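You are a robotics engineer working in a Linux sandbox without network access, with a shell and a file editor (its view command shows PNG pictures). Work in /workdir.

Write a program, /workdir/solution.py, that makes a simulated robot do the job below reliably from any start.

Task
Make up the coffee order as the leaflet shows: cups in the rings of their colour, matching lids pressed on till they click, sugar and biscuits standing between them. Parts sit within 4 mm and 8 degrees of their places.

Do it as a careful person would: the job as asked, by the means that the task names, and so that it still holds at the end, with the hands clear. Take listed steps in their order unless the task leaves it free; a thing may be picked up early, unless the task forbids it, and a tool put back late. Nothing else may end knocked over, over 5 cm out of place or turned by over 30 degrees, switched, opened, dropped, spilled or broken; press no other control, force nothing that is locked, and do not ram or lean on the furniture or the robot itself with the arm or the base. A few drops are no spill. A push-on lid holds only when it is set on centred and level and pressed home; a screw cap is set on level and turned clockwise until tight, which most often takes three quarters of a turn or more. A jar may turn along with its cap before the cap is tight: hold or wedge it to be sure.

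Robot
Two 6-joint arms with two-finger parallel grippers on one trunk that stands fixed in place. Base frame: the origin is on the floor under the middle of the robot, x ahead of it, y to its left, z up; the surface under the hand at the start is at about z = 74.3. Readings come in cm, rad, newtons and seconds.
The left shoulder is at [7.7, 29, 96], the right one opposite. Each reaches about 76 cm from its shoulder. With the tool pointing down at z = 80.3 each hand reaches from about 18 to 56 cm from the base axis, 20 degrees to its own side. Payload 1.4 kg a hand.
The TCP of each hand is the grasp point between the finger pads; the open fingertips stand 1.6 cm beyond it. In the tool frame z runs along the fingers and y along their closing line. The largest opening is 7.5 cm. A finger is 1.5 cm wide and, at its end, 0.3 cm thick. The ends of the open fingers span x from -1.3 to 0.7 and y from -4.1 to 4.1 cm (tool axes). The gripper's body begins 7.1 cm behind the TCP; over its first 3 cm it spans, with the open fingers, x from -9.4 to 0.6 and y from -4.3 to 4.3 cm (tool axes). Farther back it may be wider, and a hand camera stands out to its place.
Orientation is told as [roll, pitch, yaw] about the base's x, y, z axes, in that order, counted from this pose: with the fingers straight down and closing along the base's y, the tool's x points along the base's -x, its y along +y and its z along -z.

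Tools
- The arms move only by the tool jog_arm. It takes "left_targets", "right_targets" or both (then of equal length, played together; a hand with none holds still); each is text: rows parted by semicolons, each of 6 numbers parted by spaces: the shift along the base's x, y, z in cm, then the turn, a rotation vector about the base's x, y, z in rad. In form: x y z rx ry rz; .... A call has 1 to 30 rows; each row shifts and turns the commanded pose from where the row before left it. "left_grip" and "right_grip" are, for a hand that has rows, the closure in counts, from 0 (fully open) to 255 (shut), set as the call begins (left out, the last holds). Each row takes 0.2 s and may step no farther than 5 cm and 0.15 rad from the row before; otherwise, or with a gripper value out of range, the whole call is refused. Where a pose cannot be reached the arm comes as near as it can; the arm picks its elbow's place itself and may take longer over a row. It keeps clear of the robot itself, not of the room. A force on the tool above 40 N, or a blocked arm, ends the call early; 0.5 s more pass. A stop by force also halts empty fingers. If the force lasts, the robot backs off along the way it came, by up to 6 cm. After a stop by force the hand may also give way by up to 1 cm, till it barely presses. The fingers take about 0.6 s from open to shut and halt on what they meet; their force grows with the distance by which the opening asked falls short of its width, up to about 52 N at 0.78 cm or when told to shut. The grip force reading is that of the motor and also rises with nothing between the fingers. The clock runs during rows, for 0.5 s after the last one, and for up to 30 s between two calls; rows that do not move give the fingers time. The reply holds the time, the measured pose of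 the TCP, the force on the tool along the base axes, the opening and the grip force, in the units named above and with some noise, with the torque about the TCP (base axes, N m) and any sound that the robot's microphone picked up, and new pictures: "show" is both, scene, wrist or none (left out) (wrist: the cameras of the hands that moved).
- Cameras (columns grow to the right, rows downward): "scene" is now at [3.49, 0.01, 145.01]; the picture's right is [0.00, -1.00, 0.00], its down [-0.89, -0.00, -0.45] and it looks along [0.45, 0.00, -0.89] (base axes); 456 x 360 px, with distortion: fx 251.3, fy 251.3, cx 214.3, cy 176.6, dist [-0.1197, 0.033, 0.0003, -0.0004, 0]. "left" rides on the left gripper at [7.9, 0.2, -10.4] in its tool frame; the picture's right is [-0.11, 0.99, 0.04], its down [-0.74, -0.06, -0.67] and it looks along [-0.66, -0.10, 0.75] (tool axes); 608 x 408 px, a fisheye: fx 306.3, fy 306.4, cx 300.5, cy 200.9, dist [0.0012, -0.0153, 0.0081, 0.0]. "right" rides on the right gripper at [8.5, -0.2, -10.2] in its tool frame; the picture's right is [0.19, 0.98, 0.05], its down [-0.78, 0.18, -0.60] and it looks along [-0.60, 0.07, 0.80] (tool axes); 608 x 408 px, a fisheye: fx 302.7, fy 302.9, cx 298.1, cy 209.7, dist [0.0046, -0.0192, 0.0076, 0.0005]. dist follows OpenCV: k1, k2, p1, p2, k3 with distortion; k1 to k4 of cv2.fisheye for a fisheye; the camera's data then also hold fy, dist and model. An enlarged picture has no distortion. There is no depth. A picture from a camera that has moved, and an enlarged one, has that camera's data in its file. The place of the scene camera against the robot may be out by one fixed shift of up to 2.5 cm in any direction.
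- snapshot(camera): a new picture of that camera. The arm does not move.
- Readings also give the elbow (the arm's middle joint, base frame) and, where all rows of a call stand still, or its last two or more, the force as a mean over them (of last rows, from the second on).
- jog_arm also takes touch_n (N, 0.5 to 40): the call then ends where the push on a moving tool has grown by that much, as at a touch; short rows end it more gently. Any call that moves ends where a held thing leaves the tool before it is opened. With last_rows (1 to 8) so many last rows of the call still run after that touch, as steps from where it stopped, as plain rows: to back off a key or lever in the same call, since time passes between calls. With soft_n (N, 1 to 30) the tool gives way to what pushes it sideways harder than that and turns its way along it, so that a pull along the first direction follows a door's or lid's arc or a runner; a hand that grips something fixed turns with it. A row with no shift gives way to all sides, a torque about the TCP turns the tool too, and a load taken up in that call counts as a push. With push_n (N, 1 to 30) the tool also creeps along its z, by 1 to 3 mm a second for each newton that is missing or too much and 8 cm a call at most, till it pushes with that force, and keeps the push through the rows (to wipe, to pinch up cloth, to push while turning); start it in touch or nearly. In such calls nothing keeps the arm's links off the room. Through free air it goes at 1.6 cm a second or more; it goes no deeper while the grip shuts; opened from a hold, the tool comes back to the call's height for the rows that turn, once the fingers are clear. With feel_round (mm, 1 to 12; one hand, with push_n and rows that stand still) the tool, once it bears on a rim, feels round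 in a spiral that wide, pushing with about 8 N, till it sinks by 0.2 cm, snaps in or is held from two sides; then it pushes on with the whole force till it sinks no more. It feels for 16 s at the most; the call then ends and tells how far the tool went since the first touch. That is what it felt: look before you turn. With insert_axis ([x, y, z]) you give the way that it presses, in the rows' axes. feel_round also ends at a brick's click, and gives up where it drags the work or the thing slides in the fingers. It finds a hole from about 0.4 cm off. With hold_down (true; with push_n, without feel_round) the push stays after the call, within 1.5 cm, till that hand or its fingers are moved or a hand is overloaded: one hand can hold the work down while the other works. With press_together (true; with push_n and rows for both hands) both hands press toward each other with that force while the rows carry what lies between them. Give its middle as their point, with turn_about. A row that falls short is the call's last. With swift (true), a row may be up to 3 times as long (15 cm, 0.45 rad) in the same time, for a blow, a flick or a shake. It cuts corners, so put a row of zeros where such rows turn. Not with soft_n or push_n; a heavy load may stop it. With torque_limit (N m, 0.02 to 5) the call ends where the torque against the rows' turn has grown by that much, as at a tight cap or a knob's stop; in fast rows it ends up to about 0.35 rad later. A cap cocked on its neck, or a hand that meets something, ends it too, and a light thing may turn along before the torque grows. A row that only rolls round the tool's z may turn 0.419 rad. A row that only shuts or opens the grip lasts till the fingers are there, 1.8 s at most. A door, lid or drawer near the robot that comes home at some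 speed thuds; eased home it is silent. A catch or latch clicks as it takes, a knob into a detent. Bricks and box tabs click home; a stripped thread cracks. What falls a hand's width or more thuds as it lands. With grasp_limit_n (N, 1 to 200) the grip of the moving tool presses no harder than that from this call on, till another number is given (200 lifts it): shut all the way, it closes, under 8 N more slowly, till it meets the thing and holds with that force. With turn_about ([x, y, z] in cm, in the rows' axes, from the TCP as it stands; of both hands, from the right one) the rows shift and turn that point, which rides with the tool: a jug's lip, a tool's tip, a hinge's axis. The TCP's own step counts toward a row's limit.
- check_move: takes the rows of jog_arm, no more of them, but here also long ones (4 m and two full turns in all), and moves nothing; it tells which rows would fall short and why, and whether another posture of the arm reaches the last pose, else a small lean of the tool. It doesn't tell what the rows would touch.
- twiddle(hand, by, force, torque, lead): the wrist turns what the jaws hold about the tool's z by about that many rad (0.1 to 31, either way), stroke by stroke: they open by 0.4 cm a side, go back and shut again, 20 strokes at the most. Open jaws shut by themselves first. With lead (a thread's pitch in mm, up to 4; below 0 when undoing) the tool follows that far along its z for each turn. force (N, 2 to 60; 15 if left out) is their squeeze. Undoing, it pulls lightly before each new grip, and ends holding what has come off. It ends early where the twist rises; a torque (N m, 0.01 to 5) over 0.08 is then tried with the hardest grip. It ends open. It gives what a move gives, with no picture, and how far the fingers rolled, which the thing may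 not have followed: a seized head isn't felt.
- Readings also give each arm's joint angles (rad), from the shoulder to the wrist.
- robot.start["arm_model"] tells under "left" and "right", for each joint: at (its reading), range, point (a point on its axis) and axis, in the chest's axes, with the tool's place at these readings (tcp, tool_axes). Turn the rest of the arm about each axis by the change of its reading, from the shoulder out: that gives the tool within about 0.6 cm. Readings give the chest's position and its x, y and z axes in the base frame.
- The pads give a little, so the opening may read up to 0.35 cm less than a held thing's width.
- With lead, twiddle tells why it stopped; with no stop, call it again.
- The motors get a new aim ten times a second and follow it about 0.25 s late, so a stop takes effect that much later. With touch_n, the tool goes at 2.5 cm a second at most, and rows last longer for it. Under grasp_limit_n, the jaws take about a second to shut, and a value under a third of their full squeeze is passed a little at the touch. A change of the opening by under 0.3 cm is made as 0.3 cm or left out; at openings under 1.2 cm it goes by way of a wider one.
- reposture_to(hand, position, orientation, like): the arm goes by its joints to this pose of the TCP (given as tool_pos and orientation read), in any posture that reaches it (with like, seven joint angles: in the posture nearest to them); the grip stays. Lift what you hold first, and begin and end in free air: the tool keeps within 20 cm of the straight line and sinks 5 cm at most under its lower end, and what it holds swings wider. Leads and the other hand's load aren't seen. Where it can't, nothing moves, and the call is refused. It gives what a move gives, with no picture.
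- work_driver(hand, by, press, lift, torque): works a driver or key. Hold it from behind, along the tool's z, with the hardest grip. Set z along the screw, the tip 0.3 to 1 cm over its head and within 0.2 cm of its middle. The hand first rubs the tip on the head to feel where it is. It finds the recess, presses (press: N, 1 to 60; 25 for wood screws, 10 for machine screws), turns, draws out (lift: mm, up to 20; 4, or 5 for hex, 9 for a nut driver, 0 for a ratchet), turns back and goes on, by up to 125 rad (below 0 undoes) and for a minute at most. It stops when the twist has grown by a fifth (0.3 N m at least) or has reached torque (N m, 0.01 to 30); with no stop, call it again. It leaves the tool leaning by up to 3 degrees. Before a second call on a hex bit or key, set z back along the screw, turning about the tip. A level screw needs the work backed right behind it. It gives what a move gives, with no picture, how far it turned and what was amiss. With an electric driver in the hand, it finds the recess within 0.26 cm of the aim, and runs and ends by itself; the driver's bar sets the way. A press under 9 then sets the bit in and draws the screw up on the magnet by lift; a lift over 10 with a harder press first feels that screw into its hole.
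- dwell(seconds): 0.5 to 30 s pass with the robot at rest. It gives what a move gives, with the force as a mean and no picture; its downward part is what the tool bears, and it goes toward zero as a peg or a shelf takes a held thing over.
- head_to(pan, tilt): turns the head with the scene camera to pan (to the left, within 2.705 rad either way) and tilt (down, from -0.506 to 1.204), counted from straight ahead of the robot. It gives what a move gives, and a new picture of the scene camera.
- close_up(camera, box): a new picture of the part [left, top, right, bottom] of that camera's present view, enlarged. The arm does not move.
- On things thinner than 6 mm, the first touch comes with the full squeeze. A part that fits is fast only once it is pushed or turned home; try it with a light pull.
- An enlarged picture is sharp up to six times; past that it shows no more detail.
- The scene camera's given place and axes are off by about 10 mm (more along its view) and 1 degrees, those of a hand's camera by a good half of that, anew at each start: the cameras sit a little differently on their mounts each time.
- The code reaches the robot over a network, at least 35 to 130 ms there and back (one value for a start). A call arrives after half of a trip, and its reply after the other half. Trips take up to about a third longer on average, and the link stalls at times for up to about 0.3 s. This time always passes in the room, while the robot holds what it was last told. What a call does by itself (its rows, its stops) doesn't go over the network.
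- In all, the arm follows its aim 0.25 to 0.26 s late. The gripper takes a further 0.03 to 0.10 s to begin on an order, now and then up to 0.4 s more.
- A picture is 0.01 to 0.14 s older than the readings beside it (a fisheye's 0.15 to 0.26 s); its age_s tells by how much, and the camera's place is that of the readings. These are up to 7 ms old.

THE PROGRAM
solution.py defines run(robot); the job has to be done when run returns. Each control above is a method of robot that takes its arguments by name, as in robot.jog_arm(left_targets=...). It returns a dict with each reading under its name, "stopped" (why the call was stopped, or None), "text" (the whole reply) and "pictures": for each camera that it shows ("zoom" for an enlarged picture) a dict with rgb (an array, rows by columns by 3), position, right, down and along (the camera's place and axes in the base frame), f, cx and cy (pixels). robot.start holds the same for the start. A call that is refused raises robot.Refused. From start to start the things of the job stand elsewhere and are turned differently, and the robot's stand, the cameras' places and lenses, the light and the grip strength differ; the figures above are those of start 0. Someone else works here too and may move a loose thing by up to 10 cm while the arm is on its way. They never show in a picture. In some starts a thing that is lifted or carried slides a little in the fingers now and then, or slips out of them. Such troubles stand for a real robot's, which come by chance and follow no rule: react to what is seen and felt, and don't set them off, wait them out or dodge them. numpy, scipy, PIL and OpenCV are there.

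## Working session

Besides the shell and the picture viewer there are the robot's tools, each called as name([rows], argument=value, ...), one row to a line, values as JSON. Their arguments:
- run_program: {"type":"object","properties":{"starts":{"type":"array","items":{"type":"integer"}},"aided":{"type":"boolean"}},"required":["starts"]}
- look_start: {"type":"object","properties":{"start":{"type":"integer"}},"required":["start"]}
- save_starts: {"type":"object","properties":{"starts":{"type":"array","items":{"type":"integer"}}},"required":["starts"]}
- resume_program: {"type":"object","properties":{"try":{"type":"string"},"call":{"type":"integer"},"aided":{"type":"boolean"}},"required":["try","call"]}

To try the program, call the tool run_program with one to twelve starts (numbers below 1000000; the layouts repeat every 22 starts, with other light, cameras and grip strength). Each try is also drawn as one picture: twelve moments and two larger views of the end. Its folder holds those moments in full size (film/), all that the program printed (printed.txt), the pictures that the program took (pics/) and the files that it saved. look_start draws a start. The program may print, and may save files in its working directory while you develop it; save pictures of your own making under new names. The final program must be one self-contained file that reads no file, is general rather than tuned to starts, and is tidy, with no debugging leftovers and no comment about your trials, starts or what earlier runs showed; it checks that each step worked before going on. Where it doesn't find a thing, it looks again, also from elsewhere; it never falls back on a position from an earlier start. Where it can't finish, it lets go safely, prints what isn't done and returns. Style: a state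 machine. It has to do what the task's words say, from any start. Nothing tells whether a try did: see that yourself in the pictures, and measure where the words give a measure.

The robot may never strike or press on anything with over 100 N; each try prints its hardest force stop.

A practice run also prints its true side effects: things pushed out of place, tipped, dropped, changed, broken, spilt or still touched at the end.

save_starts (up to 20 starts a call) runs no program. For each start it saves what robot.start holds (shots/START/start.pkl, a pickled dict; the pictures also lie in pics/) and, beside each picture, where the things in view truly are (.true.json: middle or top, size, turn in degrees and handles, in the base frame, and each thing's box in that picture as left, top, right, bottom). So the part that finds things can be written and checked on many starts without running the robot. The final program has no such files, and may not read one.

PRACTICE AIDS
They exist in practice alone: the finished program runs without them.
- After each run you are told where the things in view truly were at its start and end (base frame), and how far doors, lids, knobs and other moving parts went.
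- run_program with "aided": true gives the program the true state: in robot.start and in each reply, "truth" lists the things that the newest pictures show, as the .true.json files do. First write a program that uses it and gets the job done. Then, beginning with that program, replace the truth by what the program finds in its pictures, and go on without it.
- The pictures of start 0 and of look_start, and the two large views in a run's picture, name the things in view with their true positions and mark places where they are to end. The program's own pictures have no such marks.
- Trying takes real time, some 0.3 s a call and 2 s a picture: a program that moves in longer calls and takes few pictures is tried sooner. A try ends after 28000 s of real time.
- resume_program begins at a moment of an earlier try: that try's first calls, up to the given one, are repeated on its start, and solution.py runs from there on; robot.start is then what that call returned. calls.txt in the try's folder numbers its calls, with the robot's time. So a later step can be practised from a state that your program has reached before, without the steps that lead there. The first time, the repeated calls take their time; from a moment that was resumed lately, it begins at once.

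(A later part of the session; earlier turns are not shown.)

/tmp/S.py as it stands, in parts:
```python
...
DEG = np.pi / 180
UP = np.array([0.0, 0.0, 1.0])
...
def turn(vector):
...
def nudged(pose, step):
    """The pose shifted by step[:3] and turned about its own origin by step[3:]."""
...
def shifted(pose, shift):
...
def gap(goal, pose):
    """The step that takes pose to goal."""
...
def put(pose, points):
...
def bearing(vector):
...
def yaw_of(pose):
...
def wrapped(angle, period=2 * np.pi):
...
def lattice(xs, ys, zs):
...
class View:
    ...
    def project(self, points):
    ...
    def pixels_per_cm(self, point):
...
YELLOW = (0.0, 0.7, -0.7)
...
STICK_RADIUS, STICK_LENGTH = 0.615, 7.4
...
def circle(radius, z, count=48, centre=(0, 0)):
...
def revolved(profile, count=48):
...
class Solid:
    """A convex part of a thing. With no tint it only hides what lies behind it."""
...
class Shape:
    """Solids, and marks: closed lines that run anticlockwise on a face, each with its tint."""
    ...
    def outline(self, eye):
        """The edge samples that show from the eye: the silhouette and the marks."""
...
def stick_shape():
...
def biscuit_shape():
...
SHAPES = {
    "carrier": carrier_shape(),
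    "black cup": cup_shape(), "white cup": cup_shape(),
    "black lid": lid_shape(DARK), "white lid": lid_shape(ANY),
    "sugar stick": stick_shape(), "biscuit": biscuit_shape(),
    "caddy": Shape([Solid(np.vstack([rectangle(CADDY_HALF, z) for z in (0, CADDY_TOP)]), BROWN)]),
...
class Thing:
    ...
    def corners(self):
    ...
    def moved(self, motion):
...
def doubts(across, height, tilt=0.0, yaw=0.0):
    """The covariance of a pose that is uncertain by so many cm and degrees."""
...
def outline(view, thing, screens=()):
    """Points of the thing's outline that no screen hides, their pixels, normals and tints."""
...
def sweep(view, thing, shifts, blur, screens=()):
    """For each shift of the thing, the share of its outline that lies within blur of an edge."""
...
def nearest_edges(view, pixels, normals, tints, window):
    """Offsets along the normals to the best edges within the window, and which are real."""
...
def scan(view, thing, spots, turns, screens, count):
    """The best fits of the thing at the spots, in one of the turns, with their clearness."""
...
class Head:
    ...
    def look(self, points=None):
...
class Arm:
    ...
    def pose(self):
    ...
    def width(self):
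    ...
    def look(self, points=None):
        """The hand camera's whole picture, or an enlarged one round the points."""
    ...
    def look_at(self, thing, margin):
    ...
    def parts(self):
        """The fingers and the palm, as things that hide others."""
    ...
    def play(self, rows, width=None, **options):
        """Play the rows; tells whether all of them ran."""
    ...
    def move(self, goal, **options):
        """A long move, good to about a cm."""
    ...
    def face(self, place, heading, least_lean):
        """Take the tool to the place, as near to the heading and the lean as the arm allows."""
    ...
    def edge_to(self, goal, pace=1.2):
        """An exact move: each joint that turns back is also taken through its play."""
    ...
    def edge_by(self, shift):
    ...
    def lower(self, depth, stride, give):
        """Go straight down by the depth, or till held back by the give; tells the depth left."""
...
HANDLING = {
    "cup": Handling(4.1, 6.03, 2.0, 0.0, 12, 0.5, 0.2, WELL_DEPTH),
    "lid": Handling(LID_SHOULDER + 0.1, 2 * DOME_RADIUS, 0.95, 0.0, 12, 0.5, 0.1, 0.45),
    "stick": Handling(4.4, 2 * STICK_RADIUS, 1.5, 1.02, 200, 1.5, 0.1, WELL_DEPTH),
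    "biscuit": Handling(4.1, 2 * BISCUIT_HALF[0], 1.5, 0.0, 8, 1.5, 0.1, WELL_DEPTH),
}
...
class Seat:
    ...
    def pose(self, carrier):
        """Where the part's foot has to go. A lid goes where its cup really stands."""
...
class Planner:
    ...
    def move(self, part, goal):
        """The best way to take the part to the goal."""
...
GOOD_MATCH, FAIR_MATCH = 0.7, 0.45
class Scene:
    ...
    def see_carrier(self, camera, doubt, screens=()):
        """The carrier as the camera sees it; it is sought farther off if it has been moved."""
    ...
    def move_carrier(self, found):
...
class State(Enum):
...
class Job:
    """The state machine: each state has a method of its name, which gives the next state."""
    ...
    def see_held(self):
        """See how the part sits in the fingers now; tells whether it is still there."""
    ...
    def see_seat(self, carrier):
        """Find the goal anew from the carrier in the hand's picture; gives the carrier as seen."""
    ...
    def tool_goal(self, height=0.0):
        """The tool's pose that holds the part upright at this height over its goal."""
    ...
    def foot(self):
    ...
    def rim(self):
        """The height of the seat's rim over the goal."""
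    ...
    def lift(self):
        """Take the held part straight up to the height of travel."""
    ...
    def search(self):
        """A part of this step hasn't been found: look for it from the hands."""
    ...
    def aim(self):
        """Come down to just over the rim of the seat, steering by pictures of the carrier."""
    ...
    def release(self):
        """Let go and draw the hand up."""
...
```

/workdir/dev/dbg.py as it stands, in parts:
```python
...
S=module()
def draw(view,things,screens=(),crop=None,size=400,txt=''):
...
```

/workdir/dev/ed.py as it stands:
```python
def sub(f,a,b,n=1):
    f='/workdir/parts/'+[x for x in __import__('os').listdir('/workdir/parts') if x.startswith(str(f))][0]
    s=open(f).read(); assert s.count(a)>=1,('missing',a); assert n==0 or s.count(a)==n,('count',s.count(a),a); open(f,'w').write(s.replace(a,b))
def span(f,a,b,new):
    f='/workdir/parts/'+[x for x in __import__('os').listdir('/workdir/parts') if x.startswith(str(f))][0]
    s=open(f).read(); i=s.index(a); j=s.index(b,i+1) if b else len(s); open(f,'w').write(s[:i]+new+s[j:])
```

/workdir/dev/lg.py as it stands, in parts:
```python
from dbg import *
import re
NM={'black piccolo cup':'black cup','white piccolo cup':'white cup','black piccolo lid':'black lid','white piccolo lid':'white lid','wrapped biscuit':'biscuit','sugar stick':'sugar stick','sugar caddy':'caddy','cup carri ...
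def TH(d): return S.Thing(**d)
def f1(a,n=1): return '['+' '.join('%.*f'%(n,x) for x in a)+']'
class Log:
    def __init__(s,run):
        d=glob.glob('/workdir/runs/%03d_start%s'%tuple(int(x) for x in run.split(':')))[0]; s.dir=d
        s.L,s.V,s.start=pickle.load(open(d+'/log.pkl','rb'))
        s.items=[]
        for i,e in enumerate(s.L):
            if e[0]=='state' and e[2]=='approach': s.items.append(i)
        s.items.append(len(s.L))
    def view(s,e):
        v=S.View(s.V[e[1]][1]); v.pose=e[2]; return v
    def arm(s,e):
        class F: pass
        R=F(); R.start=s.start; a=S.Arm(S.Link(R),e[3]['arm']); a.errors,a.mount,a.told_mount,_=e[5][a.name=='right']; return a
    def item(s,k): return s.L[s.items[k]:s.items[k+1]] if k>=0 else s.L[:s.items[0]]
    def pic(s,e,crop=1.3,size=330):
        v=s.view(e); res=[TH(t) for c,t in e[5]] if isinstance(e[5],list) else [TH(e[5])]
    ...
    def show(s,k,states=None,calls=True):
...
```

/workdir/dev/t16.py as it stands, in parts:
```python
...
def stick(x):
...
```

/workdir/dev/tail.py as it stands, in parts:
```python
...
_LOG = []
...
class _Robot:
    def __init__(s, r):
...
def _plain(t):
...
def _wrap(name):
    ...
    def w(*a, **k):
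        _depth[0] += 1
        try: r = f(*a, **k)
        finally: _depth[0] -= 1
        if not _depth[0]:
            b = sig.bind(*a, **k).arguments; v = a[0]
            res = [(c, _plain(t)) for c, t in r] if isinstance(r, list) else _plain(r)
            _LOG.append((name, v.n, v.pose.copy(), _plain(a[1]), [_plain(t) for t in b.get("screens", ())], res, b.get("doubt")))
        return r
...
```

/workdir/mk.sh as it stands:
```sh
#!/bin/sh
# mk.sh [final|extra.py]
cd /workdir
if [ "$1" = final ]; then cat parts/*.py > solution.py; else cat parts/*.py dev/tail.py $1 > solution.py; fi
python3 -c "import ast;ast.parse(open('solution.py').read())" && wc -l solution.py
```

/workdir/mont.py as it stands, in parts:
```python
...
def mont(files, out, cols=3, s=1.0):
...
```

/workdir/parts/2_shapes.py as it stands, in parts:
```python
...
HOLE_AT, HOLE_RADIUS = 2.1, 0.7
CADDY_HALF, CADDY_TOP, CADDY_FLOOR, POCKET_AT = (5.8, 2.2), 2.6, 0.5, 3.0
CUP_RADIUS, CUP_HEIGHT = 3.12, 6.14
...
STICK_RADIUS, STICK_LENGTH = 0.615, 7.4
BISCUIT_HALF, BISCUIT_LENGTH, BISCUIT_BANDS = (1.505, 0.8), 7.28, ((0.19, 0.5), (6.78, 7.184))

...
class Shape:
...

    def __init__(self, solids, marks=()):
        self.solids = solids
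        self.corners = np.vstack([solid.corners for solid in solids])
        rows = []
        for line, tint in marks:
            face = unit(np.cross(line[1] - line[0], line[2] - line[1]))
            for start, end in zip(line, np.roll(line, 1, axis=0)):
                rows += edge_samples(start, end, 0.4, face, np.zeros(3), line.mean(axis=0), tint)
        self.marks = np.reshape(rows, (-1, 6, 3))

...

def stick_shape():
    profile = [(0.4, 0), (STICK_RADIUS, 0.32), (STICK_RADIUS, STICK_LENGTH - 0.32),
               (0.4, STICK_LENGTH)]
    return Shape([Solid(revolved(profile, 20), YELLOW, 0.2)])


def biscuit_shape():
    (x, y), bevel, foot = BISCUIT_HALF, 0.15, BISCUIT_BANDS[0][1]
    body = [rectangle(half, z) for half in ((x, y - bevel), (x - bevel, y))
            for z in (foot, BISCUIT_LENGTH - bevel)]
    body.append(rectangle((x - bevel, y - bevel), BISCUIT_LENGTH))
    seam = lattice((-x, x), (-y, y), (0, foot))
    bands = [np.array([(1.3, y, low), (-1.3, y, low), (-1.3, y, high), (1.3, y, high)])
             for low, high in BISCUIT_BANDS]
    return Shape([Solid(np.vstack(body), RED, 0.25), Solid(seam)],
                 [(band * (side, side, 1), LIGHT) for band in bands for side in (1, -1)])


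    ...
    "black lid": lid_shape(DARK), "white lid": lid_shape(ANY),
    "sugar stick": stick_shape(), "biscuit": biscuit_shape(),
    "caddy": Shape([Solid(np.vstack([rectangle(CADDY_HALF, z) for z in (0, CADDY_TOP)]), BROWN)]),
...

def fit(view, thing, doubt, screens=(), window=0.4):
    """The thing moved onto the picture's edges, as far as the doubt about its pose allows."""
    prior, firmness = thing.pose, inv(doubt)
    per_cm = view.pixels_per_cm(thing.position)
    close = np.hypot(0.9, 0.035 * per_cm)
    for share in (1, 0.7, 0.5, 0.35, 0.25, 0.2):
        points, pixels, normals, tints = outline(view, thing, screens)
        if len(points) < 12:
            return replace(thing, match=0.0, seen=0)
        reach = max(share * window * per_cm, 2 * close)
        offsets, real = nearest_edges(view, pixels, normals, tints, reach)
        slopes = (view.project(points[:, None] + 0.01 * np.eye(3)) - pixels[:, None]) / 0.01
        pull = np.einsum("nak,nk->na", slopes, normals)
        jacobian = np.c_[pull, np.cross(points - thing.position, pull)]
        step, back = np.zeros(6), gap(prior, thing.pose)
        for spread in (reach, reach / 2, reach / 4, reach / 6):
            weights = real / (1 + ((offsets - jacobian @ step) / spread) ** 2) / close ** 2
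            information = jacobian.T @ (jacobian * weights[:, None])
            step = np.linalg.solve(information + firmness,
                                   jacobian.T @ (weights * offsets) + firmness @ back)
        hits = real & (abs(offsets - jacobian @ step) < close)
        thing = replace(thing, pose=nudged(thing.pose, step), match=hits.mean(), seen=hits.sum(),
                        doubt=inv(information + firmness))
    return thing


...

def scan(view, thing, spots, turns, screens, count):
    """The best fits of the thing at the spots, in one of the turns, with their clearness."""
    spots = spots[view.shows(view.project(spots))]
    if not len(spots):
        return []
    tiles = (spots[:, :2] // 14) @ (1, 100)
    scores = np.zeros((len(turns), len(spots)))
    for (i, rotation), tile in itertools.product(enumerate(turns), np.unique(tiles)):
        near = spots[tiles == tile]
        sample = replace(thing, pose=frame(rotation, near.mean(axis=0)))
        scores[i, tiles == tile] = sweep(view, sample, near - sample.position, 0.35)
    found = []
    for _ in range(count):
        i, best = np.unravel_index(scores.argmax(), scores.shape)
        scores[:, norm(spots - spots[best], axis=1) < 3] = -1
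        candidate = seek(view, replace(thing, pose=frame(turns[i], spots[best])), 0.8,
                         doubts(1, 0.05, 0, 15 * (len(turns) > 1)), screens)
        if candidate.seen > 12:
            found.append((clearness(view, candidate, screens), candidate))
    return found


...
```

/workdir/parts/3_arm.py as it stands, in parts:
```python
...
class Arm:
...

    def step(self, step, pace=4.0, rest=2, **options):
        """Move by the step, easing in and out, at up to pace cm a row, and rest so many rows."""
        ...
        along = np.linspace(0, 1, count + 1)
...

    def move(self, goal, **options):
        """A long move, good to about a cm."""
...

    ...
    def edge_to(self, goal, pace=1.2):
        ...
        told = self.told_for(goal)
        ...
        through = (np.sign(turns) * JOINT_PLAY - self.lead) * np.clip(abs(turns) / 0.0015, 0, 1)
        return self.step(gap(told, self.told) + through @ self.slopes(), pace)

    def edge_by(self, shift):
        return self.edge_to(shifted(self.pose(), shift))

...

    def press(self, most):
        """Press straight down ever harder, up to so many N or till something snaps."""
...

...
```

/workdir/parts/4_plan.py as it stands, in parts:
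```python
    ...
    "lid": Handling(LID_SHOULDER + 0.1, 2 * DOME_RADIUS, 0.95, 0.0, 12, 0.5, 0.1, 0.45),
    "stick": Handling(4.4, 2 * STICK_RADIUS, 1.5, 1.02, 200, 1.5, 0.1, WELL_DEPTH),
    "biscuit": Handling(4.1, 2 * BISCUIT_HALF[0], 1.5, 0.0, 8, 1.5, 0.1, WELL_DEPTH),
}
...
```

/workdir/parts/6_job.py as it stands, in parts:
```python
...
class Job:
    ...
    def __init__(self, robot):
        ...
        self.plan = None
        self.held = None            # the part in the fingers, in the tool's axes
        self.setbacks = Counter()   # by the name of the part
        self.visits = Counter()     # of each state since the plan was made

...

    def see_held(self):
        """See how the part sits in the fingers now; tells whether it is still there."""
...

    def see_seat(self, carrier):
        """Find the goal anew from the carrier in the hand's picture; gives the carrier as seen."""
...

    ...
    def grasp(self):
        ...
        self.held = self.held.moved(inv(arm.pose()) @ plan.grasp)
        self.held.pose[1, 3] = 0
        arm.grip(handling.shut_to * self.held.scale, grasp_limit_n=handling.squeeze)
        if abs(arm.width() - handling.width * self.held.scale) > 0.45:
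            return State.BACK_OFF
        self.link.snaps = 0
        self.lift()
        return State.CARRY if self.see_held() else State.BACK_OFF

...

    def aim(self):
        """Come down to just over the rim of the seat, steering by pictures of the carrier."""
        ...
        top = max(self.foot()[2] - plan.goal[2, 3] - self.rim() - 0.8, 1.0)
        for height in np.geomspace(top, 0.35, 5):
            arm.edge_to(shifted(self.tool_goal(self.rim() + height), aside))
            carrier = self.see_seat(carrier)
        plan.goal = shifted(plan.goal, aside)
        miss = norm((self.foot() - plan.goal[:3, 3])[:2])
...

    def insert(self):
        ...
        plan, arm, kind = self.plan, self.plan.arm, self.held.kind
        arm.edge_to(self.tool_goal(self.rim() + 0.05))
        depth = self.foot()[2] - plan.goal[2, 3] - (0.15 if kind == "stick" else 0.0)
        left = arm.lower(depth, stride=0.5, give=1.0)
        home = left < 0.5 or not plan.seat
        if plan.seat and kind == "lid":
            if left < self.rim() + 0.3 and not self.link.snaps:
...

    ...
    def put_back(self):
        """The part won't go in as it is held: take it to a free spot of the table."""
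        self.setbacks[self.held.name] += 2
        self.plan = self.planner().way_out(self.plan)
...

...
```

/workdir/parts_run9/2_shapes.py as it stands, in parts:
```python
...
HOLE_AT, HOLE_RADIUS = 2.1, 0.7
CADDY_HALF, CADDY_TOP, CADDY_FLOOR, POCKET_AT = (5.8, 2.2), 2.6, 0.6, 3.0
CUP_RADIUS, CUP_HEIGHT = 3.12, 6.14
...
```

```bash
cd /workdir/dev && export OMP_NUM_THREADS=1 && python3 - <<'E' | cut -c1-150 | head -62
from lg import *
g=Log('12:26'); g.show(11)
E
```

```text
#11 call 575 biscuit right merit 1.4 lean 20 at [53.0 -26.8] hd 21 -> [39.6 -0.2] hd -26
-- approach
576 [32.95 21.31 -12.04] {'grip': 102} -> [52.92 -26.87 14.22] F [-3 0 0] w4.51 g0 T[52.8 -26.4 78.6]0 
577 [0.01 0.00 -1.13]  -> [53.08 -26.78 13.39] F [-0 -0 1] w4.51 g0 T[52.8 -26.4 78.6]0 
     v229 biscuit m0.93 n68 d[0.24 0.37 -0.01] r[-0.0 -0.0 0.5] at [53.44 -26.34 0.48]
579 [0.17 0.36 -1.96]  -> [53.24 -26.65 11.39] F [-2 0 0] w4.51 g0 T[52.8 -26.4 78.6]0 
     v230 biscuit m0.93 n67 d[-0.00 0.03 0.02] r[-0.0 -0.0 -0.1] at [53.43 -26.32 0.51]
581 [0.00 0.24 -0.97]  -> [53.14 -26.32 10.32] F [-7 -0 -1] w4.51 g0 T[52.8 -26.4 78.6]0 
     v231 biscuit m0.94 n68 d[-0.09 -0.03 -0.01] r[-0.0 -0.0 0.4] at [53.34 -26.35 0.48]
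583 [0.03 -0.40 -0.52]  -> [53.23 -26.56 9.98] F [-0 1 0] w4.51 g0 T[52.8 -26.4 78.6]0 
-- grasp
584 [0.00 0.02 -1.00]  -> [53.15 -26.53 8.86] F [-1 -0 -0] w4.51 g0 T[52.8 -26.4 78.6]0 
585 [0.00 0.02 -1.01]  -> [53.29 -26.53 8.04] F [0 0 -1] w4.51 g0 T[52.8 -26.4 78.6]0 
586 [0.00 0.02 -1.01]  -> [53.26 -26.56 6.93] F [0 -0 0] w4.51 g0 T[52.8 -26.4 78.6]0 
587 [0.00 0.01 -0.67]  -> [53.32 -26.56 6.28] F [-0 0 0] w4.51 g0 T[52.8 -26.4 78.6]0 
588 [0.00 0.00 0.00] {'grasp_limit_n': 8, 'grip': 255} -> [53.32 -26.55 6.17] F [0 -1 -0] w2.96 g10 T[52.8 -26.4 78.6]0 
589 [0.11 -0.05 9.62]  -> [53.06 -26.55 14.74] F [1 -0 -2] w2.96 g11 T[52.5 -26.4 87.1]1 
     v232 biscuit m0.95 n62 d[0.10 0.08 0.19] r[0.2 -0.1 0.1] at [53.11 -26.43 9.14]
     v232 biscuit m0.95 n62 d[0.09 0.08 0.21] r[0.3 -0.3 0.2] at [53.10 -26.44 9.15]
-- carry
591 [-13.88 26.80 0.43]  -> [39.87 -0.01 15.80] F [-1 -2 -0] w2.96 g10 T[39.2 0.1 88.4]1 
-- measure
     v233 biscuit m0.91 n59 d[-0.02 -0.00 0.01] r[-0.2 -0.0 -0.1] at [40.13 -0.10 10.25]
     v233 biscuit m0.92 n60 d[-0.02 -0.00 0.01] r[-0.2 0.0 -0.2] at [40.13 -0.10 10.25]
     v234 carrier m0.82 n67 d[0.15 0.09 0.01] r[0.0 -0.1 -0.1] at [34.42 2.52 0.01]
     v235 carrier m0.93 n91 d[0.02 0.07 0.04] r[0.0 0.1 0.3] at [34.29 2.50 0.04]
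     v236 biscuit m0.00 n0 d[0.00 0.00 0.00] r[0.0 0.0 0.0] at [40.13 -0.10 10.25]
-- aim
596 [0.07 -0.27 -0.52]  -> [39.96 -0.24 15.01] F [1 1 -1] w2.96 g10 T[39.2 0.0 87.5]0 
     v237 carrier m0.97 n91 d[0.15 -0.05 0.05] r[0.1 0.1 0.1] at [34.42 2.38 0.05]
598 [-0.38 0.14 -3.75]  -> [39.55 -0.38 11.74] F [-1 -1 -1] w2.96 g10 T[38.9 -0.2 84.3]0 
     v238 carrier m0.91 n90 d[-0.17 0.13 0.01] r[0.1 0.1 0.2] at [34.25 2.51 0.06]
600 [0.09 0.23 -1.65]  -> [39.74 -0.14 9.90] F [-1 -2 0] w2.96 g10 T[39.1 0.0 82.5]0 
     v239 carrier m0.92 n83 d[-0.02 -0.03 0.01] r[0.1 0.0 0.3] at [34.23 2.48 0.07]
602 [-0.00 -0.11 -0.57]  -> [39.72 -0.11 9.56] F [1 0 -1] w2.96 g11 T[39.1 0.1 82.1]0 
     v240 carrier m0.93 n86 d[0.03 -0.03 -0.02] r[0.1 0.0 0.3] at [34.26 2.46 0.05]
604 [-0.07 -0.12 -0.61]  -> [39.62 -0.21 9.02] F [-0 0 0] w2.96 g11 T[39.0 -0.1 81.6]0 
     v241 carrier m0.92 n82 d[-0.02 0.02 -0.01] r[0.0 0.0 0.3] at [34.24 2.48 0.04]
-- insert
606 [-0.00 0.03 -0.37]  -> [39.62 -0.23 8.54] F [0 -0 -0] w2.96 g11 T[38.9 0.0 81.1]0 
607 [-0.01 0.01 -0.50]  -> [39.71 -0.18 8.30] F [0 0 1] w2.96 g10 T[39.0 0.0 80.9]0 
608 [-0.00 0.01 -0.50]  -> [39.82 -0.16 8.20] F [-1 1 2] w2.96 g11 T[39.1 0.1 80.8]0 
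609 [-0.00 0.01 -0.50]  -> [39.82 -0.15 8.17] F [0 -0 5] w2.96 g11 T[39.1 0.1 80.8]0 
610 [0.22 0.00 1.44]  -> [39.85 -0.18 8.24] F [1 1 0] w2.96 g10 T[39.1 0.1 80.8]0 
611 [0.13 -0.24 6.75]  -> [39.72 -0.37 14.31] F [1 0 -1] w2.96 g10 T[38.9 -0.1 86.8]0 
612 [-0.00 -0.01 0.66]  -> [39.77 -0.32 14.92] F [1 0 -1] w2.96 g10 T[39.0 -0.1 87.4]0 
-- measure
     v242 biscuit m0.92 n60 d[-0.01 -0.00 0.01] r[-0.0 0.1 0.0] at [39.96 -0.35 9.36]
     v242 biscuit m0.92 n60 d[-0.01 0.00 0.02] r[-0.0 0.0 0.1] at [39.95 -0.35 9.36]
     v243 carrier m0.83 n72 d[0.13 0.15 0.03] r[0.1 -0.1 -0.1] at [34.41 2.58 0.03]
     v244 carrier m0.96 n90 d[0.15 -0.02 0.07] r[0.1 0.1 0.1] at [34.43 2.41 0.07]
     v245 biscuit m0.00 n0 d[0.00 0.00 0.00] r[0.0 0.0 0.0] at [39.96 -0.35 9.36]
-- aim
617 [0.03 0.06 -1.38]  -> [39.94 -0.27 14.39] F [-0 0 0] w2.96 g10 T[39.1 0.0 87.0]0 
     v246 carrier m0.96 n89 d[0.12 -0.04 0.03] r[0.0 0.1 0.1] at [34.39 2.39 0.03]
619 [-0.30 0.23 -3.06]  -> [39.68 -0.29 11.42] F [0 -1 -0] w2.96 g10 T[39.0 -0.1 84.0]0 
     v247 carrier m0.92 n91 d[-0.11 0.08 0.03] r[0.1 0.1 0.2] at [34.29 2.47 0.05]
621 [0.00 0.09 -1.47]  -> [39.71 -0.20 9.88] F [-1 -2 1] w2.96 g12 T[39.0 0.0 82.4]0 
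     v248 carrier m0.91 n84 d[-0.03 0.03 -0.02] r[0.1 0.1 0.3] at [34.26 2.50 0.03]
623 [-0.04 -0.01 -0.60]  -> [39.66 -0.21 9.23] F [1 0 0] w2.96 g11 T[39.0 0.0 81.8]0 
     v249 carrier m0.91 n85 d[-0.03 -0.02 0.02] r[0.1 0.0 0.3] at [34.23 2.48 0.06]
625 [-0.04 -0.01 -0.28]  -> [39.58 -0.18 9.05] F [0 -2 1] w2.96 g11 T[38.9 0.0 81.6]0 Exception ignored on flushing sys.stdout:
BrokenPipeError: [Errno 32] Broken pipe
```

```bash
cd /workdir/dev && export OMP_NUM_THREADS=1 && python3 - <<'E'
from lg import *
g=Log('12:26'); ims=[]
for i in (241,249):
    e=[e for e in g.L if e[0]=='fit' and e[1]==i][0]; v=g.view(e); sc=[TH(t) for t in e[4]]; b=sc[3]
    if i==241: ims.append(draw(v,[TH(e[5])],sc,size=500))
    I=np.clip(v.rgb,0,255).astype(np.uint8)[...,::-1]; c=v.project(b.position); k=7; lo=c-36
    I=cv2.warpAffine(I,np.array([[k,0,-k*lo[0]],[0,k,-k*lo[1]]]),(500,500),flags=cv2.INTER_CUBIC)
    for px,col in ((S.outline(v,TH(e[5]),sc[:3])[1],(0,255,0)),(S.outline(v,b,sc[:3])[1],(255,0,255))):
        for u in (px-lo)*k: cv2.circle(I,(int(u[0]),int(u[1])),2,col,-1)
    ims.append(I)
for i in (231,233,234): ims.append(g.pic([e for e in g.L if e[0] in('fit','seek') and e[1]==i][0],size=500,crop=1.1))
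mont(ims,'/workdir/v/a.png',3)
print(b.scale,[t for t in g.start['truth'] if 'carrier' in t['name'] or 'bisc' in t['name']])
E
```

```text
0.9966261910966978 [{'name': 'cup carrier', 'centre': [33.3, 2.5, 75.9], 'size': [24.4, 18.0, 3.0], 'yaw': -115.0, 'tilt': 0, 'foot_top_z': [74.4, 77.4]}, {'name': 'wrapped biscuit', 'centre': [52.6, 22.5, 78.6], 'size': [3.0, 1.6, 7.2], 'yaw': 108.0, 'tilt': 0, 'foot_top_z': [75.0, 82.2]}, {'name': 'wrapped biscuit', 'centre': [52.8, -26.4, 78.6], 'size': [3.0, 1.6, 7.2], 'yaw': 111.0, 'tilt': 0, 'foot_top_z': [75.0, 82.2]}]
```

View /workdir/v/a.png

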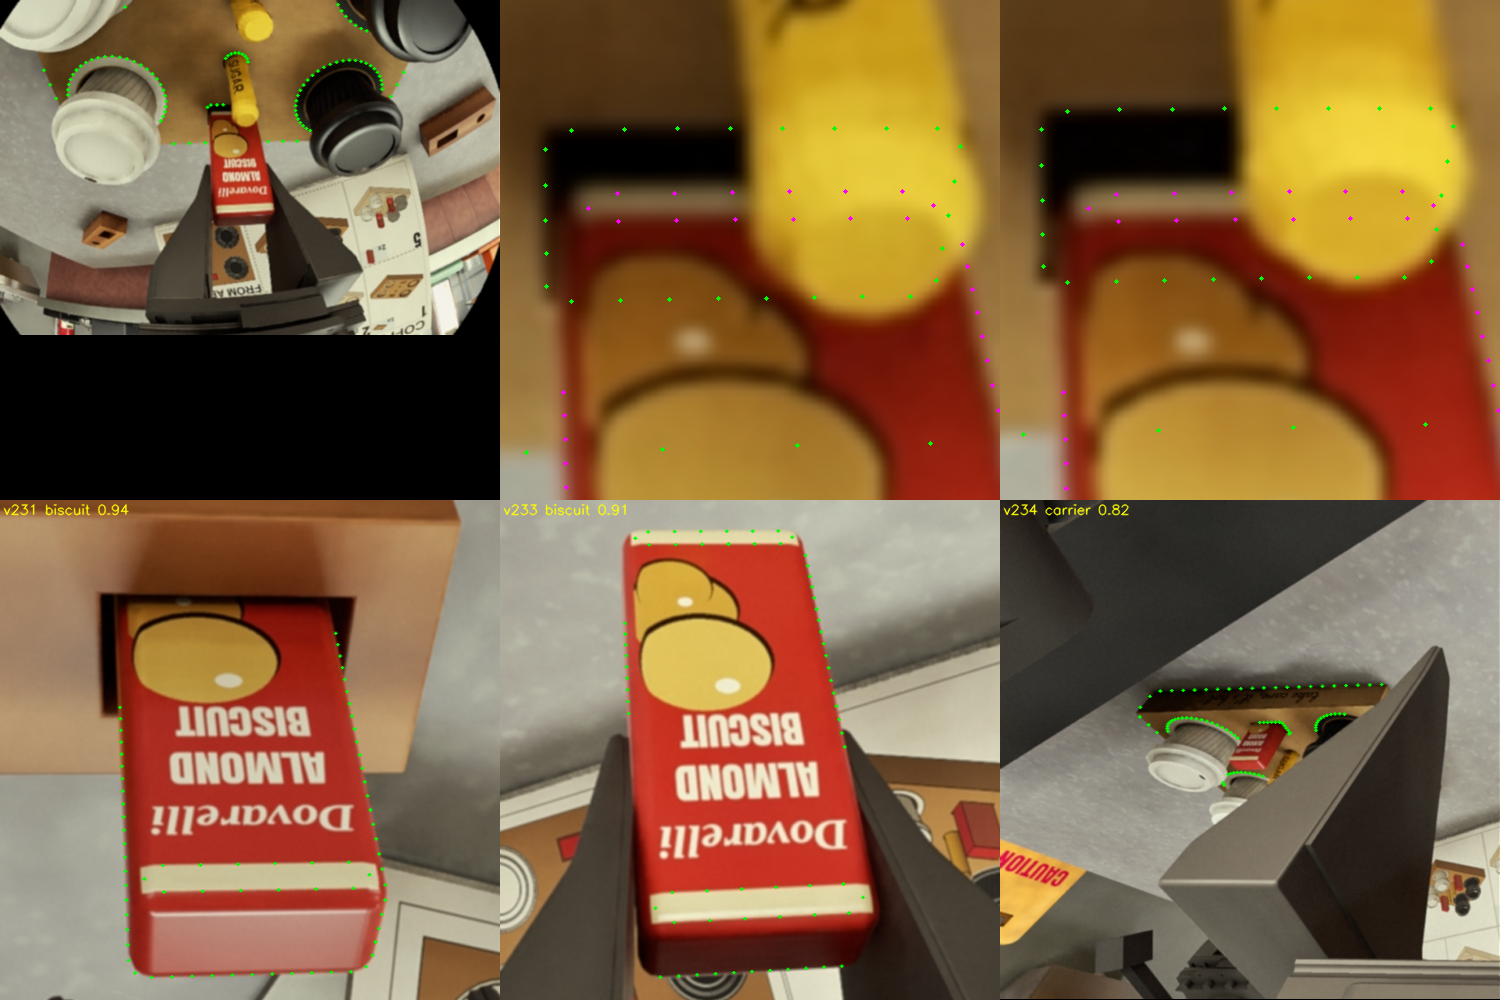

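```bash
cd /workdir/dev && export OMP_NUM_THREADS=1 && cat > ins.py <<'E'
from lg import *
import sys
kind=sys.argv[1]
for r in sys.argv[2:]:
  g=Log(r)
  for k in range(len(g.items)-1):
    I=g.item(k); p=I[0][3]; nm=p['part']['name']; h=p['arm']
    if kind not in nm: continue
    st=None; o=''; yaw0=S.yaw_of(I[0][4]['pose'])
    for e in I:
        if e[0]=='state':
            st=e[2]
            if o: print(o); o=''
        elif e[0]=='call' and st=='insert' and h+'_tool_pos' in e[4]:
            T=e[4]['truth']; P=np.array(e[4][h+'_tool_pos']); c=[t for t in T if 'carrier' in t['name']]; t=[t for t in T if NM.get(t['name'])==nm]
            if not c or not t: continue
            c=c[0]; t=min(t,key=lambda t:S.norm(P-t['centre'])); s=c['size'][0]/24.4; y=yaw0+S.wrapped(np.radians(c['yaw'])-yaw0,np.pi)
            l=(np.array(t['centre'])-c['centre'])@S.turn([0,0,y])-p['seat']*s*[1,1,0]; l[2]-=(1.5+(3.6 if kind=='biscuit' else 3.7))*s
            if not o: o='%s #%d hd%+.0f yaw%+.0f tilt %s'%(r,k,np.degrees(S.wrapped(S.bearing(p['release'][:3,2])-y)),S.wrapped(t.get('yaw',c['yaw'])-c['yaw'],180),t.get('tilt')); n=0
            n+=1
            if n<5: o+=' %s F%.0f'%(f1(l),e[4][h+'_ft_force'][2])
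E
python3 ins.py biscuit 12:22 12:23 12:24 12:25 12:26 12:28
```

```text
12:22 #13 hd+91 yaw+0 tilt 0 [-0.1 -0.2 0.2] F2 [0.0 -0.2 -0.1] F0 [-0.0 -0.1 -0.6] F0 [-0.0 -0.1 -1.2] F1
12:22 #14 hd-89 yaw+1 tilt 0 [0.2 0.3 0.4] F0 [0.2 0.3 -0.0] F2 [0.2 0.3 -0.1] F2 [0.2 0.3 -0.1] F4
12:22 #14 hd-89 yaw+0 tilt 1 [-0.0 0.3 -0.0] F-1 [0.1 0.1 -0.3] F1 [0.1 0.1 -0.7] F0 [0.1 0.1 -1.1] F-0
12:23 #14 hd+90 yaw+0 tilt 6 [0.1 -0.0 0.7] F0 [0.1 -0.0 0.2] F1 [0.1 -0.0 -0.1] F3 [0.1 0.1 -0.0] F1
12:23 #14 hd+90 yaw+0 tilt 7 [-0.0 -0.9 0.2] F1 [0.0 -0.6 -0.0] F0 [0.0 -0.4 -0.4] F0 [0.1 -0.4 -0.9] F1
12:23 #15 hd+90 yaw+0 tilt 1 [0.0 -0.2 -0.0] F-1 [0.0 -0.2 -0.5] F0 [0.0 -0.2 -0.7] F1 [0.0 -0.2 -1.2] F0
12:24 #10 hd-90 yaw+0 tilt 0 [0.0 0.1 0.3] F0 [0.0 0.1 -0.1] F0 [-0.1 0.0 -0.7] F0 [-0.1 0.0 -1.2] F1
12:24 #11 hd-90 yaw+1 tilt 1 [0.1 0.2 0.1] F0 [0.1 0.1 -0.1] F1 [0.1 0.1 -0.1] F3 [-0.0 0.2 -0.7] F2
12:25 #11 hd+90 yaw+0 tilt 0 [-0.0 -0.1 0.2] F0 [-0.0 -0.1 -0.4] F1 [-0.0 0.0 -0.9] F-0 [-0.0 -0.1 -1.3] F1
12:25 #12 hd-90 yaw+1 tilt 1 [-0.1 0.1 0.2] F0 [0.0 0.1 -0.3] F0 [0.0 0.1 -0.9] F-0 [-0.1 0.1 -1.3] F1
12:26 #10 hd+89 yaw-2 tilt 1 [-0.0 0.1 -0.0] F1 [0.0 0.0 -0.5] F0 [0.0 0.0 -1.0] F0 [-0.0 0.1 -1.6] F1
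12:26 #11 hd+89 yaw-1 tilt 0 [0.0 -0.3 0.1] F-0 [-0.0 -0.2 -0.1] F1 [-0.1 -0.2 -0.2] F2 [-0.1 -0.2 -0.2] F5
12:26 #11 hd+89 yaw-1 tilt 0 [-0.1 -0.3 0.1] F-0 [-0.1 -0.2 -0.2] F1 [-0.1 -0.2 -0.2] F3 [-0.1 -0.2 -0.2] F5
12:26 #11 hd+89 yaw-1 tilt 0 [0.1 -0.1 0.3] F-0 [-0.0 -0.0 0.1] F0 [-0.1 0.0 -0.2] F1 [-0.1 0.0 -0.2] F3
12:26 #11 hd+89 yaw-1 tilt 0 [-0.1 -0.4 0.2] F-1 [-0.2 -0.4 -0.0] F2 [-0.2 -0.4 -0.1] F6 [-0.2 -0.3 -0.1] F7
12:26 #11 hd+89 yaw-1 tilt 0 [-0.2 -0.1 0.3] F1 [-0.2 -0.1 -0.2] F1 [-0.2 -0.1 -0.2] F1 [-0.2 -0.1 -0.2] F5
12:26 #11 hd+89 yaw-1 tilt 1 [0.4 -0.3 0.1] F1 [0.4 -0.3 -0.1] F2 [0.3 -0.3 -0.1] F6 [0.3 -0.3 -0.1] F7
12:26 #11 hd+89 yaw+24 tilt 0 [29.2 8.2 -2.8] F1 [29.2 8.1 -3.0] F2
12:28 #10 hd+90 yaw+0 tilt 0 [0.1 -0.2 0.2] F-0 [0.1 -0.2 -0.0] F0 [0.0 -0.1 -0.3] F1 [0.0 -0.1 -1.1] F1
12:28 #11 hd+90 yaw+0 tilt 1 [0.0 -0.1 0.1] F1 [0.0 -0.1 -0.3] F1 [0.0 0.0 -0.8] F1 [-0.1 -0.1 -1.4] F1
```

```bash
cd /workdir/dev && export OMP_NUM_THREADS=1 && python3 - <<'E' | cut -c1-150 | grep biscuit | head -14
from lg import *
g=Log('12:23'); g.show(14,calls=False)
E
python3 ins.py stick 12:22 12:24 12:25 12:26 12:28
```

```text
#14 call 533 biscuit left merit 1.5 lean 25 at [60.1 31.6] hd 43 -> [52.6 8.9] hd -5
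     v216 biscuit m0.84 n63 d[0.24 0.10 -0.09] r[0.0 0.0 -0.2] at [60.57 31.86 0.37]
     v217 biscuit m0.87 n65 d[-0.02 0.01 -0.12] r[0.0 0.0 -0.2] at [60.56 31.87 0.34]
     v218 biscuit m0.91 n68 d[0.01 0.28 -0.14] r[0.0 0.0 0.2] at [60.57 32.15 0.32]
     v219 biscuit m0.62 n45 d[0.45 0.34 -0.07] r[3.1 -4.3 -0.2] at [61.07 32.39 8.96]
     v219 biscuit m0.71 n53 d[0.21 0.18 -0.73] r[0.4 -0.2 -0.1] at [60.82 32.23 8.30]
     v220 biscuit m0.61 n45 d[0.11 0.01 0.06] r[0.1 -1.7 -0.1] at [53.28 8.78 9.33]
     v220 biscuit m0.71 n48 d[-0.50 0.10 -0.15] r[2.3 19.3 0.1] at [52.67 8.88 9.12]
     v223 biscuit m0.00 n0 d[0.00 0.00 0.00] r[0.0 0.0 0.0] at [53.28 8.78 9.34]
     v229 biscuit m0.48 n37 d[-0.28 0.07 -0.07] r[0.7 1.2 0.0] at [53.52 9.06 8.81]
     v229 biscuit m0.67 n43 d[-1.06 0.07 0.35] r[2.1 22.0 -0.0] at [52.74 9.06 9.23]
     v232 biscuit m0.00 n0 d[0.00 0.00 0.00] r[0.0 0.0 0.0] at [52.74 9.06 9.23]
     v244 biscuit m0.95 n69 d[0.28 -0.09 -0.12] r[0.4 -0.2 0.7] at [53.29 9.09 0.21]
12:22 #8 hd-28 yaw+0 tilt None [-0.1 0.0 0.1] F-0 [0.0 -0.1 -0.1] F0 [0.2 -0.1 -0.4] F1 [0.4 -0.2 -0.7] F2
12:24 #8 hd-125 yaw+0 tilt None [-0.1 0.2 0.2] F0 [-0.0 0.2 -0.1] F0 [-0.0 0.2 -0.3] F1 [-0.0 0.3 -0.5] F0
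12:24 #9 hd-70 yaw+0 tilt None [0.1 -0.1 -0.0] F1 [0.1 -0.2 -0.2] F0 [0.2 -0.2 -0.4] F0 [0.3 -0.3 -0.4] F2
12:25 #9 hd+135 yaw+0 tilt None [0.0 0.1 -0.1] F1 [-0.2 0.1 -0.5] F0 [-0.2 0.1 -0.9] F1 [-0.2 0.1 -1.5] F1
12:25 #10 hd-178 yaw+0 tilt None [-0.2 -0.1 0.0] F1 [-0.4 -0.2 -0.3] F2 [-0.4 -0.3 -0.4] F1 [-0.5 -0.3 -0.4] F1
12:26 #8 hd+72 yaw+0 tilt None [-0.1 -0.0 0.3] F-0 [-0.1 -0.0 -0.2] F1 [-0.1 -0.0 -0.7] F1 [-0.1 -0.0 -1.2] F1
12:26 #9 hd+167 yaw+0 tilt None [0.2 0.1 0.4] F-0 [0.0 0.1 -0.0] F1 [0.0 0.1 -0.5] F1 [0.0 0.1 -1.0] F-0
12:28 #8 hd+129 yaw+0 tilt None [0.0 -0.0 -0.0] F-0 [0.0 0.1 -0.2] F0 [-0.1 0.2 -0.4] F2 [-0.3 0.3 -0.7] F2
12:28 #9 hd+73 yaw+0 tilt None [-0.0 0.0 0.2] F-0 [0.1 0.0 -0.4] F-0 [0.1 0.0 -0.6] F1 [0.1 0.0 -0.9] F0
```

```bash
cd /workdir/dev && export OMP_NUM_THREADS=1 && python3 - <<'E'
from ed import *
sub(2,"2.6, 0.5, 3.0","2.6, 0.6, 3.0")
sub(2,"(1.505, 0.8), 7.28, ((0.19, 0.5), (6.78, 7.184))","(1.5, 0.8), 7.2, ((0.11, 0.42), (6.69, 7.09))")
sub(2,'''    def __init__(self, solids, marks=()):
        self.solids = solids''','''    def __init__(self, solids, marks=(), looseness=0.035):
        self.solids, self.looseness = solids, looseness''')
span(2,"def stick_shape","def biscuit_shape",'''def stick_shape(round_up_to, looseness):
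    """A sugar stick. Fingers flatten it for good, so a held one is round only at its foot."""
    profile = [(0.4, 0), (STICK_RADIUS, 0.32), (STICK_RADIUS, round_up_to - 0.32),
               (0.4, round_up_to)]
    solids = [Solid(revolved(profile, 20), YELLOW, 0.2)]
    if round_up_to < STICK_LENGTH:
        solids.append(Solid(revolved([(0.65, round_up_to - 0.4), (0.65, STICK_LENGTH)], 20)))
    return Shape(solids, looseness=looseness)


''')
sub(2,'''    "sugar stick": stick_shape(), "biscuit": biscuit_shape(),''','''    "sugar stick": stick_shape(STICK_LENGTH, 0.2), "held stick": stick_shape(4.4, 0.05),
    "biscuit": biscuit_shape(),''')
span(2,"def fit(view","def scan(",'''def pulls(view, thing, screens, window):
    """A row for each point of the outline: how a step of the thing moves it, how far off its edge
    lies, how far that was sought and whether it is real. The unit is what counts as a hit."""
    points, pixels, normals, tints = outline(view, thing, screens)
    if not len(points):
        return np.zeros((0, 9))
    per_cm = view.pixels_per_cm(thing.position)
    close = np.hypot(0.9, SHAPES[thing.name].looseness * per_cm)
    reach = np.full(len(points), max(window * per_cm, 2 * close))
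    offsets, real = nearest_edges(view, pixels, normals, tints, reach[0])
    slopes = (view.project(points[:, None] + 0.01 * np.eye(3)) - pixels[:, None]) / 0.01
    pull = np.einsum("nak,nk->na", slopes, normals)
    return np.c_[np.c_[pull, np.cross(points - thing.position, pull), offsets, reach] / close, real]


def fit(views, thing, doubt, screens=(), window=0.4):
    """The thing moved onto the edges of one or more views, as far as the doubt about it allows."""
    prior, firmness = thing.pose, inv(doubt)
    for share in (1, 0.7, 0.5, 0.35, 0.25, 0.2):
        rows = np.vstack([pulls(view, thing, screens, share * window) for view in np.ravel(views)])
        if len(rows) < 12:
            return replace(thing, match=0.0, seen=0)
        jacobian, (offsets, reach, real) = rows[:, :6], rows[:, 6:].T
        step, back = np.zeros(6), gap(prior, thing.pose)
        for spread in (reach, reach / 2, reach / 4, reach / 5):
            weights = real / (1 + ((offsets - jacobian @ step) / spread) ** 2)
            doubt = inv(jacobian.T @ (jacobian * weights[:, None]) + firmness)
            step = doubt @ (jacobian.T @ (weights * offsets) + firmness @ back)
        hits = real * (abs(offsets - jacobian @ step) < 1)
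        thing = replace(thing, pose=nudged(thing.pose, step), match=hits.mean(), seen=hits.sum(),
                        doubt=doubt)
    return thing


def seek(views, thing, radius, doubt, screens=(), axes=np.eye(3), depths=(0,), angles=(0,)):
    """The best fit within the radius along two axes, at depths along and angles about the third."""
    spacing = max(0.12, radius / 16)
    span = np.arange(-radius, radius + spacing / 2, spacing)
    shifts = lattice(span, span, depths) @ axes.T
    starts = []
    for angle in angles:
        turned = replace(thing, pose=nudged(thing.pose, np.r_[0, 0, 0, angle * axes[:, 2]]))
        scores = sum(sweep(view, turned, shifts, 0.7 * spacing, screens)
                     for view in np.ravel(views))
        for _ in range(2):
            best = scores.argmax()
            starts.append((scores[best], shifted(turned.pose, shifts[best])))
            scores[norm(shifts - shifts[best], axis=1) < 3 * spacing] = -1
    starts.sort(key=lambda start: -start[0])
    fits = [fit(views, replace(thing, pose=pose), doubt, screens) for _, pose in starts[:3]]
    return max(fits, key=lambda found: found.match * np.sqrt(found.seen))


''')
span(3,'''    def step(self, step''','''    def move(self''','''    def step(self, step, pace=4.0, rest=2, first=(), **options):
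        """After the first rows, ease through the step at up to pace cm a row; then rest."""
        count = int(np.ceil(1.5 * max(norm(step[:3]) / pace, norm(step[3:]) / 0.13, 0.01)))
        along = np.linspace(0, 1, count + 1)
        rows = [*first, *np.outer(np.diff(along ** 2 * (3 - 2 * along)), step), *np.zeros((rest, 6))]
        return all(self.play(rows[i:i + 30], **options) for i in range(0, len(rows), 30))

''')
sub(3,"self.step(gap(told, self.told) + through @ self.slopes(), pace)","self.step(gap(told, self.told), pace, first=[through @ self.slopes()])")
sub(3,'''    def edge_by(self, shift):
        return self.edge_to(shifted(self.pose(), shift))''','''    def edge_by(self, shift, pace=1.2):
        return self.edge_to(shifted(self.pose(), shift), pace)''')
sub(3,'''    def press(self, most):''','''    def wiggle(self, radius):
        """Take the command once round a level circle, so that a caught edge can slip in."""
        loop = np.vstack([np.zeros(3), circle(radius, 0, 10), (radius, 0, 0), np.zeros((3, 3))])
        self.play(np.diff(np.c_[loop, np.zeros_like(loop)], axis=0))

    def press(self, most):''')
span(6,'''    def see_held(self):''','''    def see_seat''','''    def see_held(self, views, screens):
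        """The part as it hangs in the fingers; it may have slid along their faces."""
        tool, yaw = self.plan.arm.pose(), self.gripped.kind == "biscuit"
        part, sway = self.gripped.moved(tool), HANDLING[self.gripped.kind].sway
        found = fit(views, part, doubts(0.3, 0.2, sway, yaw), screens)
        slid = seek(views, part, 3.0, doubts(0.3, 0.3, 4, yaw), screens, axes=tool[:3, [2, 0, 1]],
                    depths=(-0.15, 0, 0.15), angles=np.arange(-24, 25, 4) * DEG)
        return slid if slid.match > found.match + 0.08 and slid.seen > found.seen else found

    def is_holding(self, found):
        """Take over how the part was found in the fingers; tells whether it is still there."""
        arm, handling = self.plan.arm, HANDLING[found.kind]
        if found.match > FAIR_MATCH:
            self.held = found.moved(inv(arm.pose()))
        if handling.shut_to:
            return found.match > FAIR_MATCH
        return arm.width() > 0.85 * handling.width * found.scale

    def look_at_held(self):
        return self.plan.arm.look_at(self.held.moved(self.plan.arm.pose()), 2.0)

''')
sub(6,'''        self.held.pose[1, 3] = 0
''','''        self.held.pose[1, 3] = 0
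        if self.held.kind == "stick":
            self.held.name = "held stick"
        self.gripped = self.held
''')
sub(6,'''        if abs(arm.width() - handling.width * self.held.scale) > 0.45:''','''        if abs(arm.width() - (handling.shut_to or handling.width) * self.held.scale) > 0.45:''')
span(6,'''        self.lift()
        return State.CARRY if self.see_held()''','''    def aim(self)''','''        arm.edge_by(2.4 * UP, pace=0.4)
        return State.CARRY

    def carry(self):
        """Take the part over everything else to above its goal."""
        plan, arm = self.plan, self.plan.arm
        self.lift()
        view = self.look_at_held()
        if not self.is_holding(self.see_held(view, self.screens())):
            return State.BACK_OFF
        self.lift()
        over = shifted(plan.release, (arm.pose()[2, 3] - plan.release[2, 3]) * UP)
        arm.edge_to(over, pace=2.5)
        if norm(gap(over, arm.pose())[:3]) < 2.5:
            return State.MEASURE
        return State.CARRY if self.visits[State.CARRY] < 3 else State.PUT_BACK

    def measure(self):
        """See the part from its own hand and from the other, both set right by the carrier."""
        scene, plan, arm = self.scene, self.plan, self.plan.arm
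        views, screens = [], []
        if plan.seat:
            other = next(other for other in self.arms if other is not arm)
            offset = np.array([-8, 26 * other.side, 22])
            other.face(plan.goal[:3, 3] * (1, 1, 0) + scene.table * UP + offset, bearing(-offset), 30)
            screens = other.parts()
            from_aside = scene.see_carrier(other, doubts(1, 1, 1, 3),
                                           screens + arm.parts() + [self.held.moved(arm.pose())])
            if norm(from_aside.corners() - scene.carrier.corners(), axis=1).max() > 2:
                scene.move_carrier(from_aside)
            view = other.look_at(self.held.moved(arm.pose()), 3.0)
            view.pose = self.see_seat(scene.carrier).pose @ inv(from_aside.pose) @ view.pose
            views = [view] * (from_aside.match > FAIR_MATCH)
        views.append(self.look_at_held())
        found = self.see_held(views, screens + self.screens())
        return State.AIM if self.is_holding(found) else State.BACK_OFF

''')
span(6,'''        for height in np.geomspace(top, 0.35, 5):''','''        plan.goal = shifted(plan.goal, aside)''','''        for height in np.geomspace(top, 0.3, 5):
            tool = shifted(self.tool_goal(self.rim() + height), aside)
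            if height > 1.0:
                arm.edge_to(tool)
            else:
                arm.edge_by(put(tool, self.held.position) - self.foot())
            carrier = self.see_seat(carrier)
''')
sub(6,"arm.edge_to(self.tool_goal(self.rim() + 0.05))","arm.edge_by(put(plan.goal, (self.rim() - 0.1) * UP) - self.foot())")
sub(6,'''        home = left < 0.5 or not plan.seat
''','''        if kind == "biscuit" and left > 0.5:
            arm.wiggle(0.9)
            left = arm.lower(self.foot()[2] - plan.goal[2, 3], stride=0.5, give=0.6)
        home = left < 0.5 or not plan.seat
''')
sub(6,"self.setbacks[self.held.name] += 2","self.setbacks[self.plan.part.name] += 2")
sub(6,'''        self.held = None            # the part in the fingers, in the tool's axes
''','''        self.gripped = None         # the part as the fingers took it, in the tool's axes
        self.held = None            # the same as it was last seen
''')
sub(6,"views = [view] * (from_aside.match > FAIR_MATCH)","views = [view] if from_aside.match > FAIR_MATCH else []")
sub(4,"1.02, 200, 1.5, 0.1","0.85, 200, 4, 0.1")
sub(4,"0.0, 8, 1.5, 0.1","0.0, 8, 2, 0.1")
s=open('tail.py').read()
s=s.replace("v = a[0]\n","vs = list(np.ravel(a[0])); v = vs[-1]\n").replace('b.get("doubt")))','b.get("doubt"), [(u.n, u.pose.copy()) for u in vs[:-1]]))')
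open('tail.py','w').write(s)
open('x3.py','w').write('''
import re
_K = int(re.search(r"start(\\d+)", os.getcwd()).group(1))
_VAR = [(4.4, .85), (5.8, .85), (4.4, .7), (5.8, .7), (5.2, .78)]
_ch = Job.choose
def _choose(self):
    self.setbacks.update({n: 99 for n in ("black cup", "white cup")})
    if self.setbacks["sugar stick"] > 2: self.setbacks["sugar stick"] = 99
    h, w = _VAR[(_K + 2 * sum(s.kind == "stick" and bool(s.part) for s in self.scene.seats)) % 5]
    HANDLING["stick"] = replace(HANDLING["stick"], height=h, shut_to=w); SHAPES["held stick"] = stick_shape(h - .6, .05)
    _LOG.append(("var", h, w))
    return _ch(self)
Job.choose = _choose
_in = Job.insert
def _insert(self):
    v = self.plan.arm.look(self.foot() + 2.2 * lattice((-1, 1), (-1, 1), (-.5, .7))); _LOG.append(("foot", v.n, v.pose.copy(), _plain(self.held.moved(self.plan.arm.pose())), self.plan.goal.copy()))
    return _in(self)
Job.insert = _insert
''')
E
cd /workdir && ./mk.sh dev/x3.py
```

```text
1613 solution.py
```

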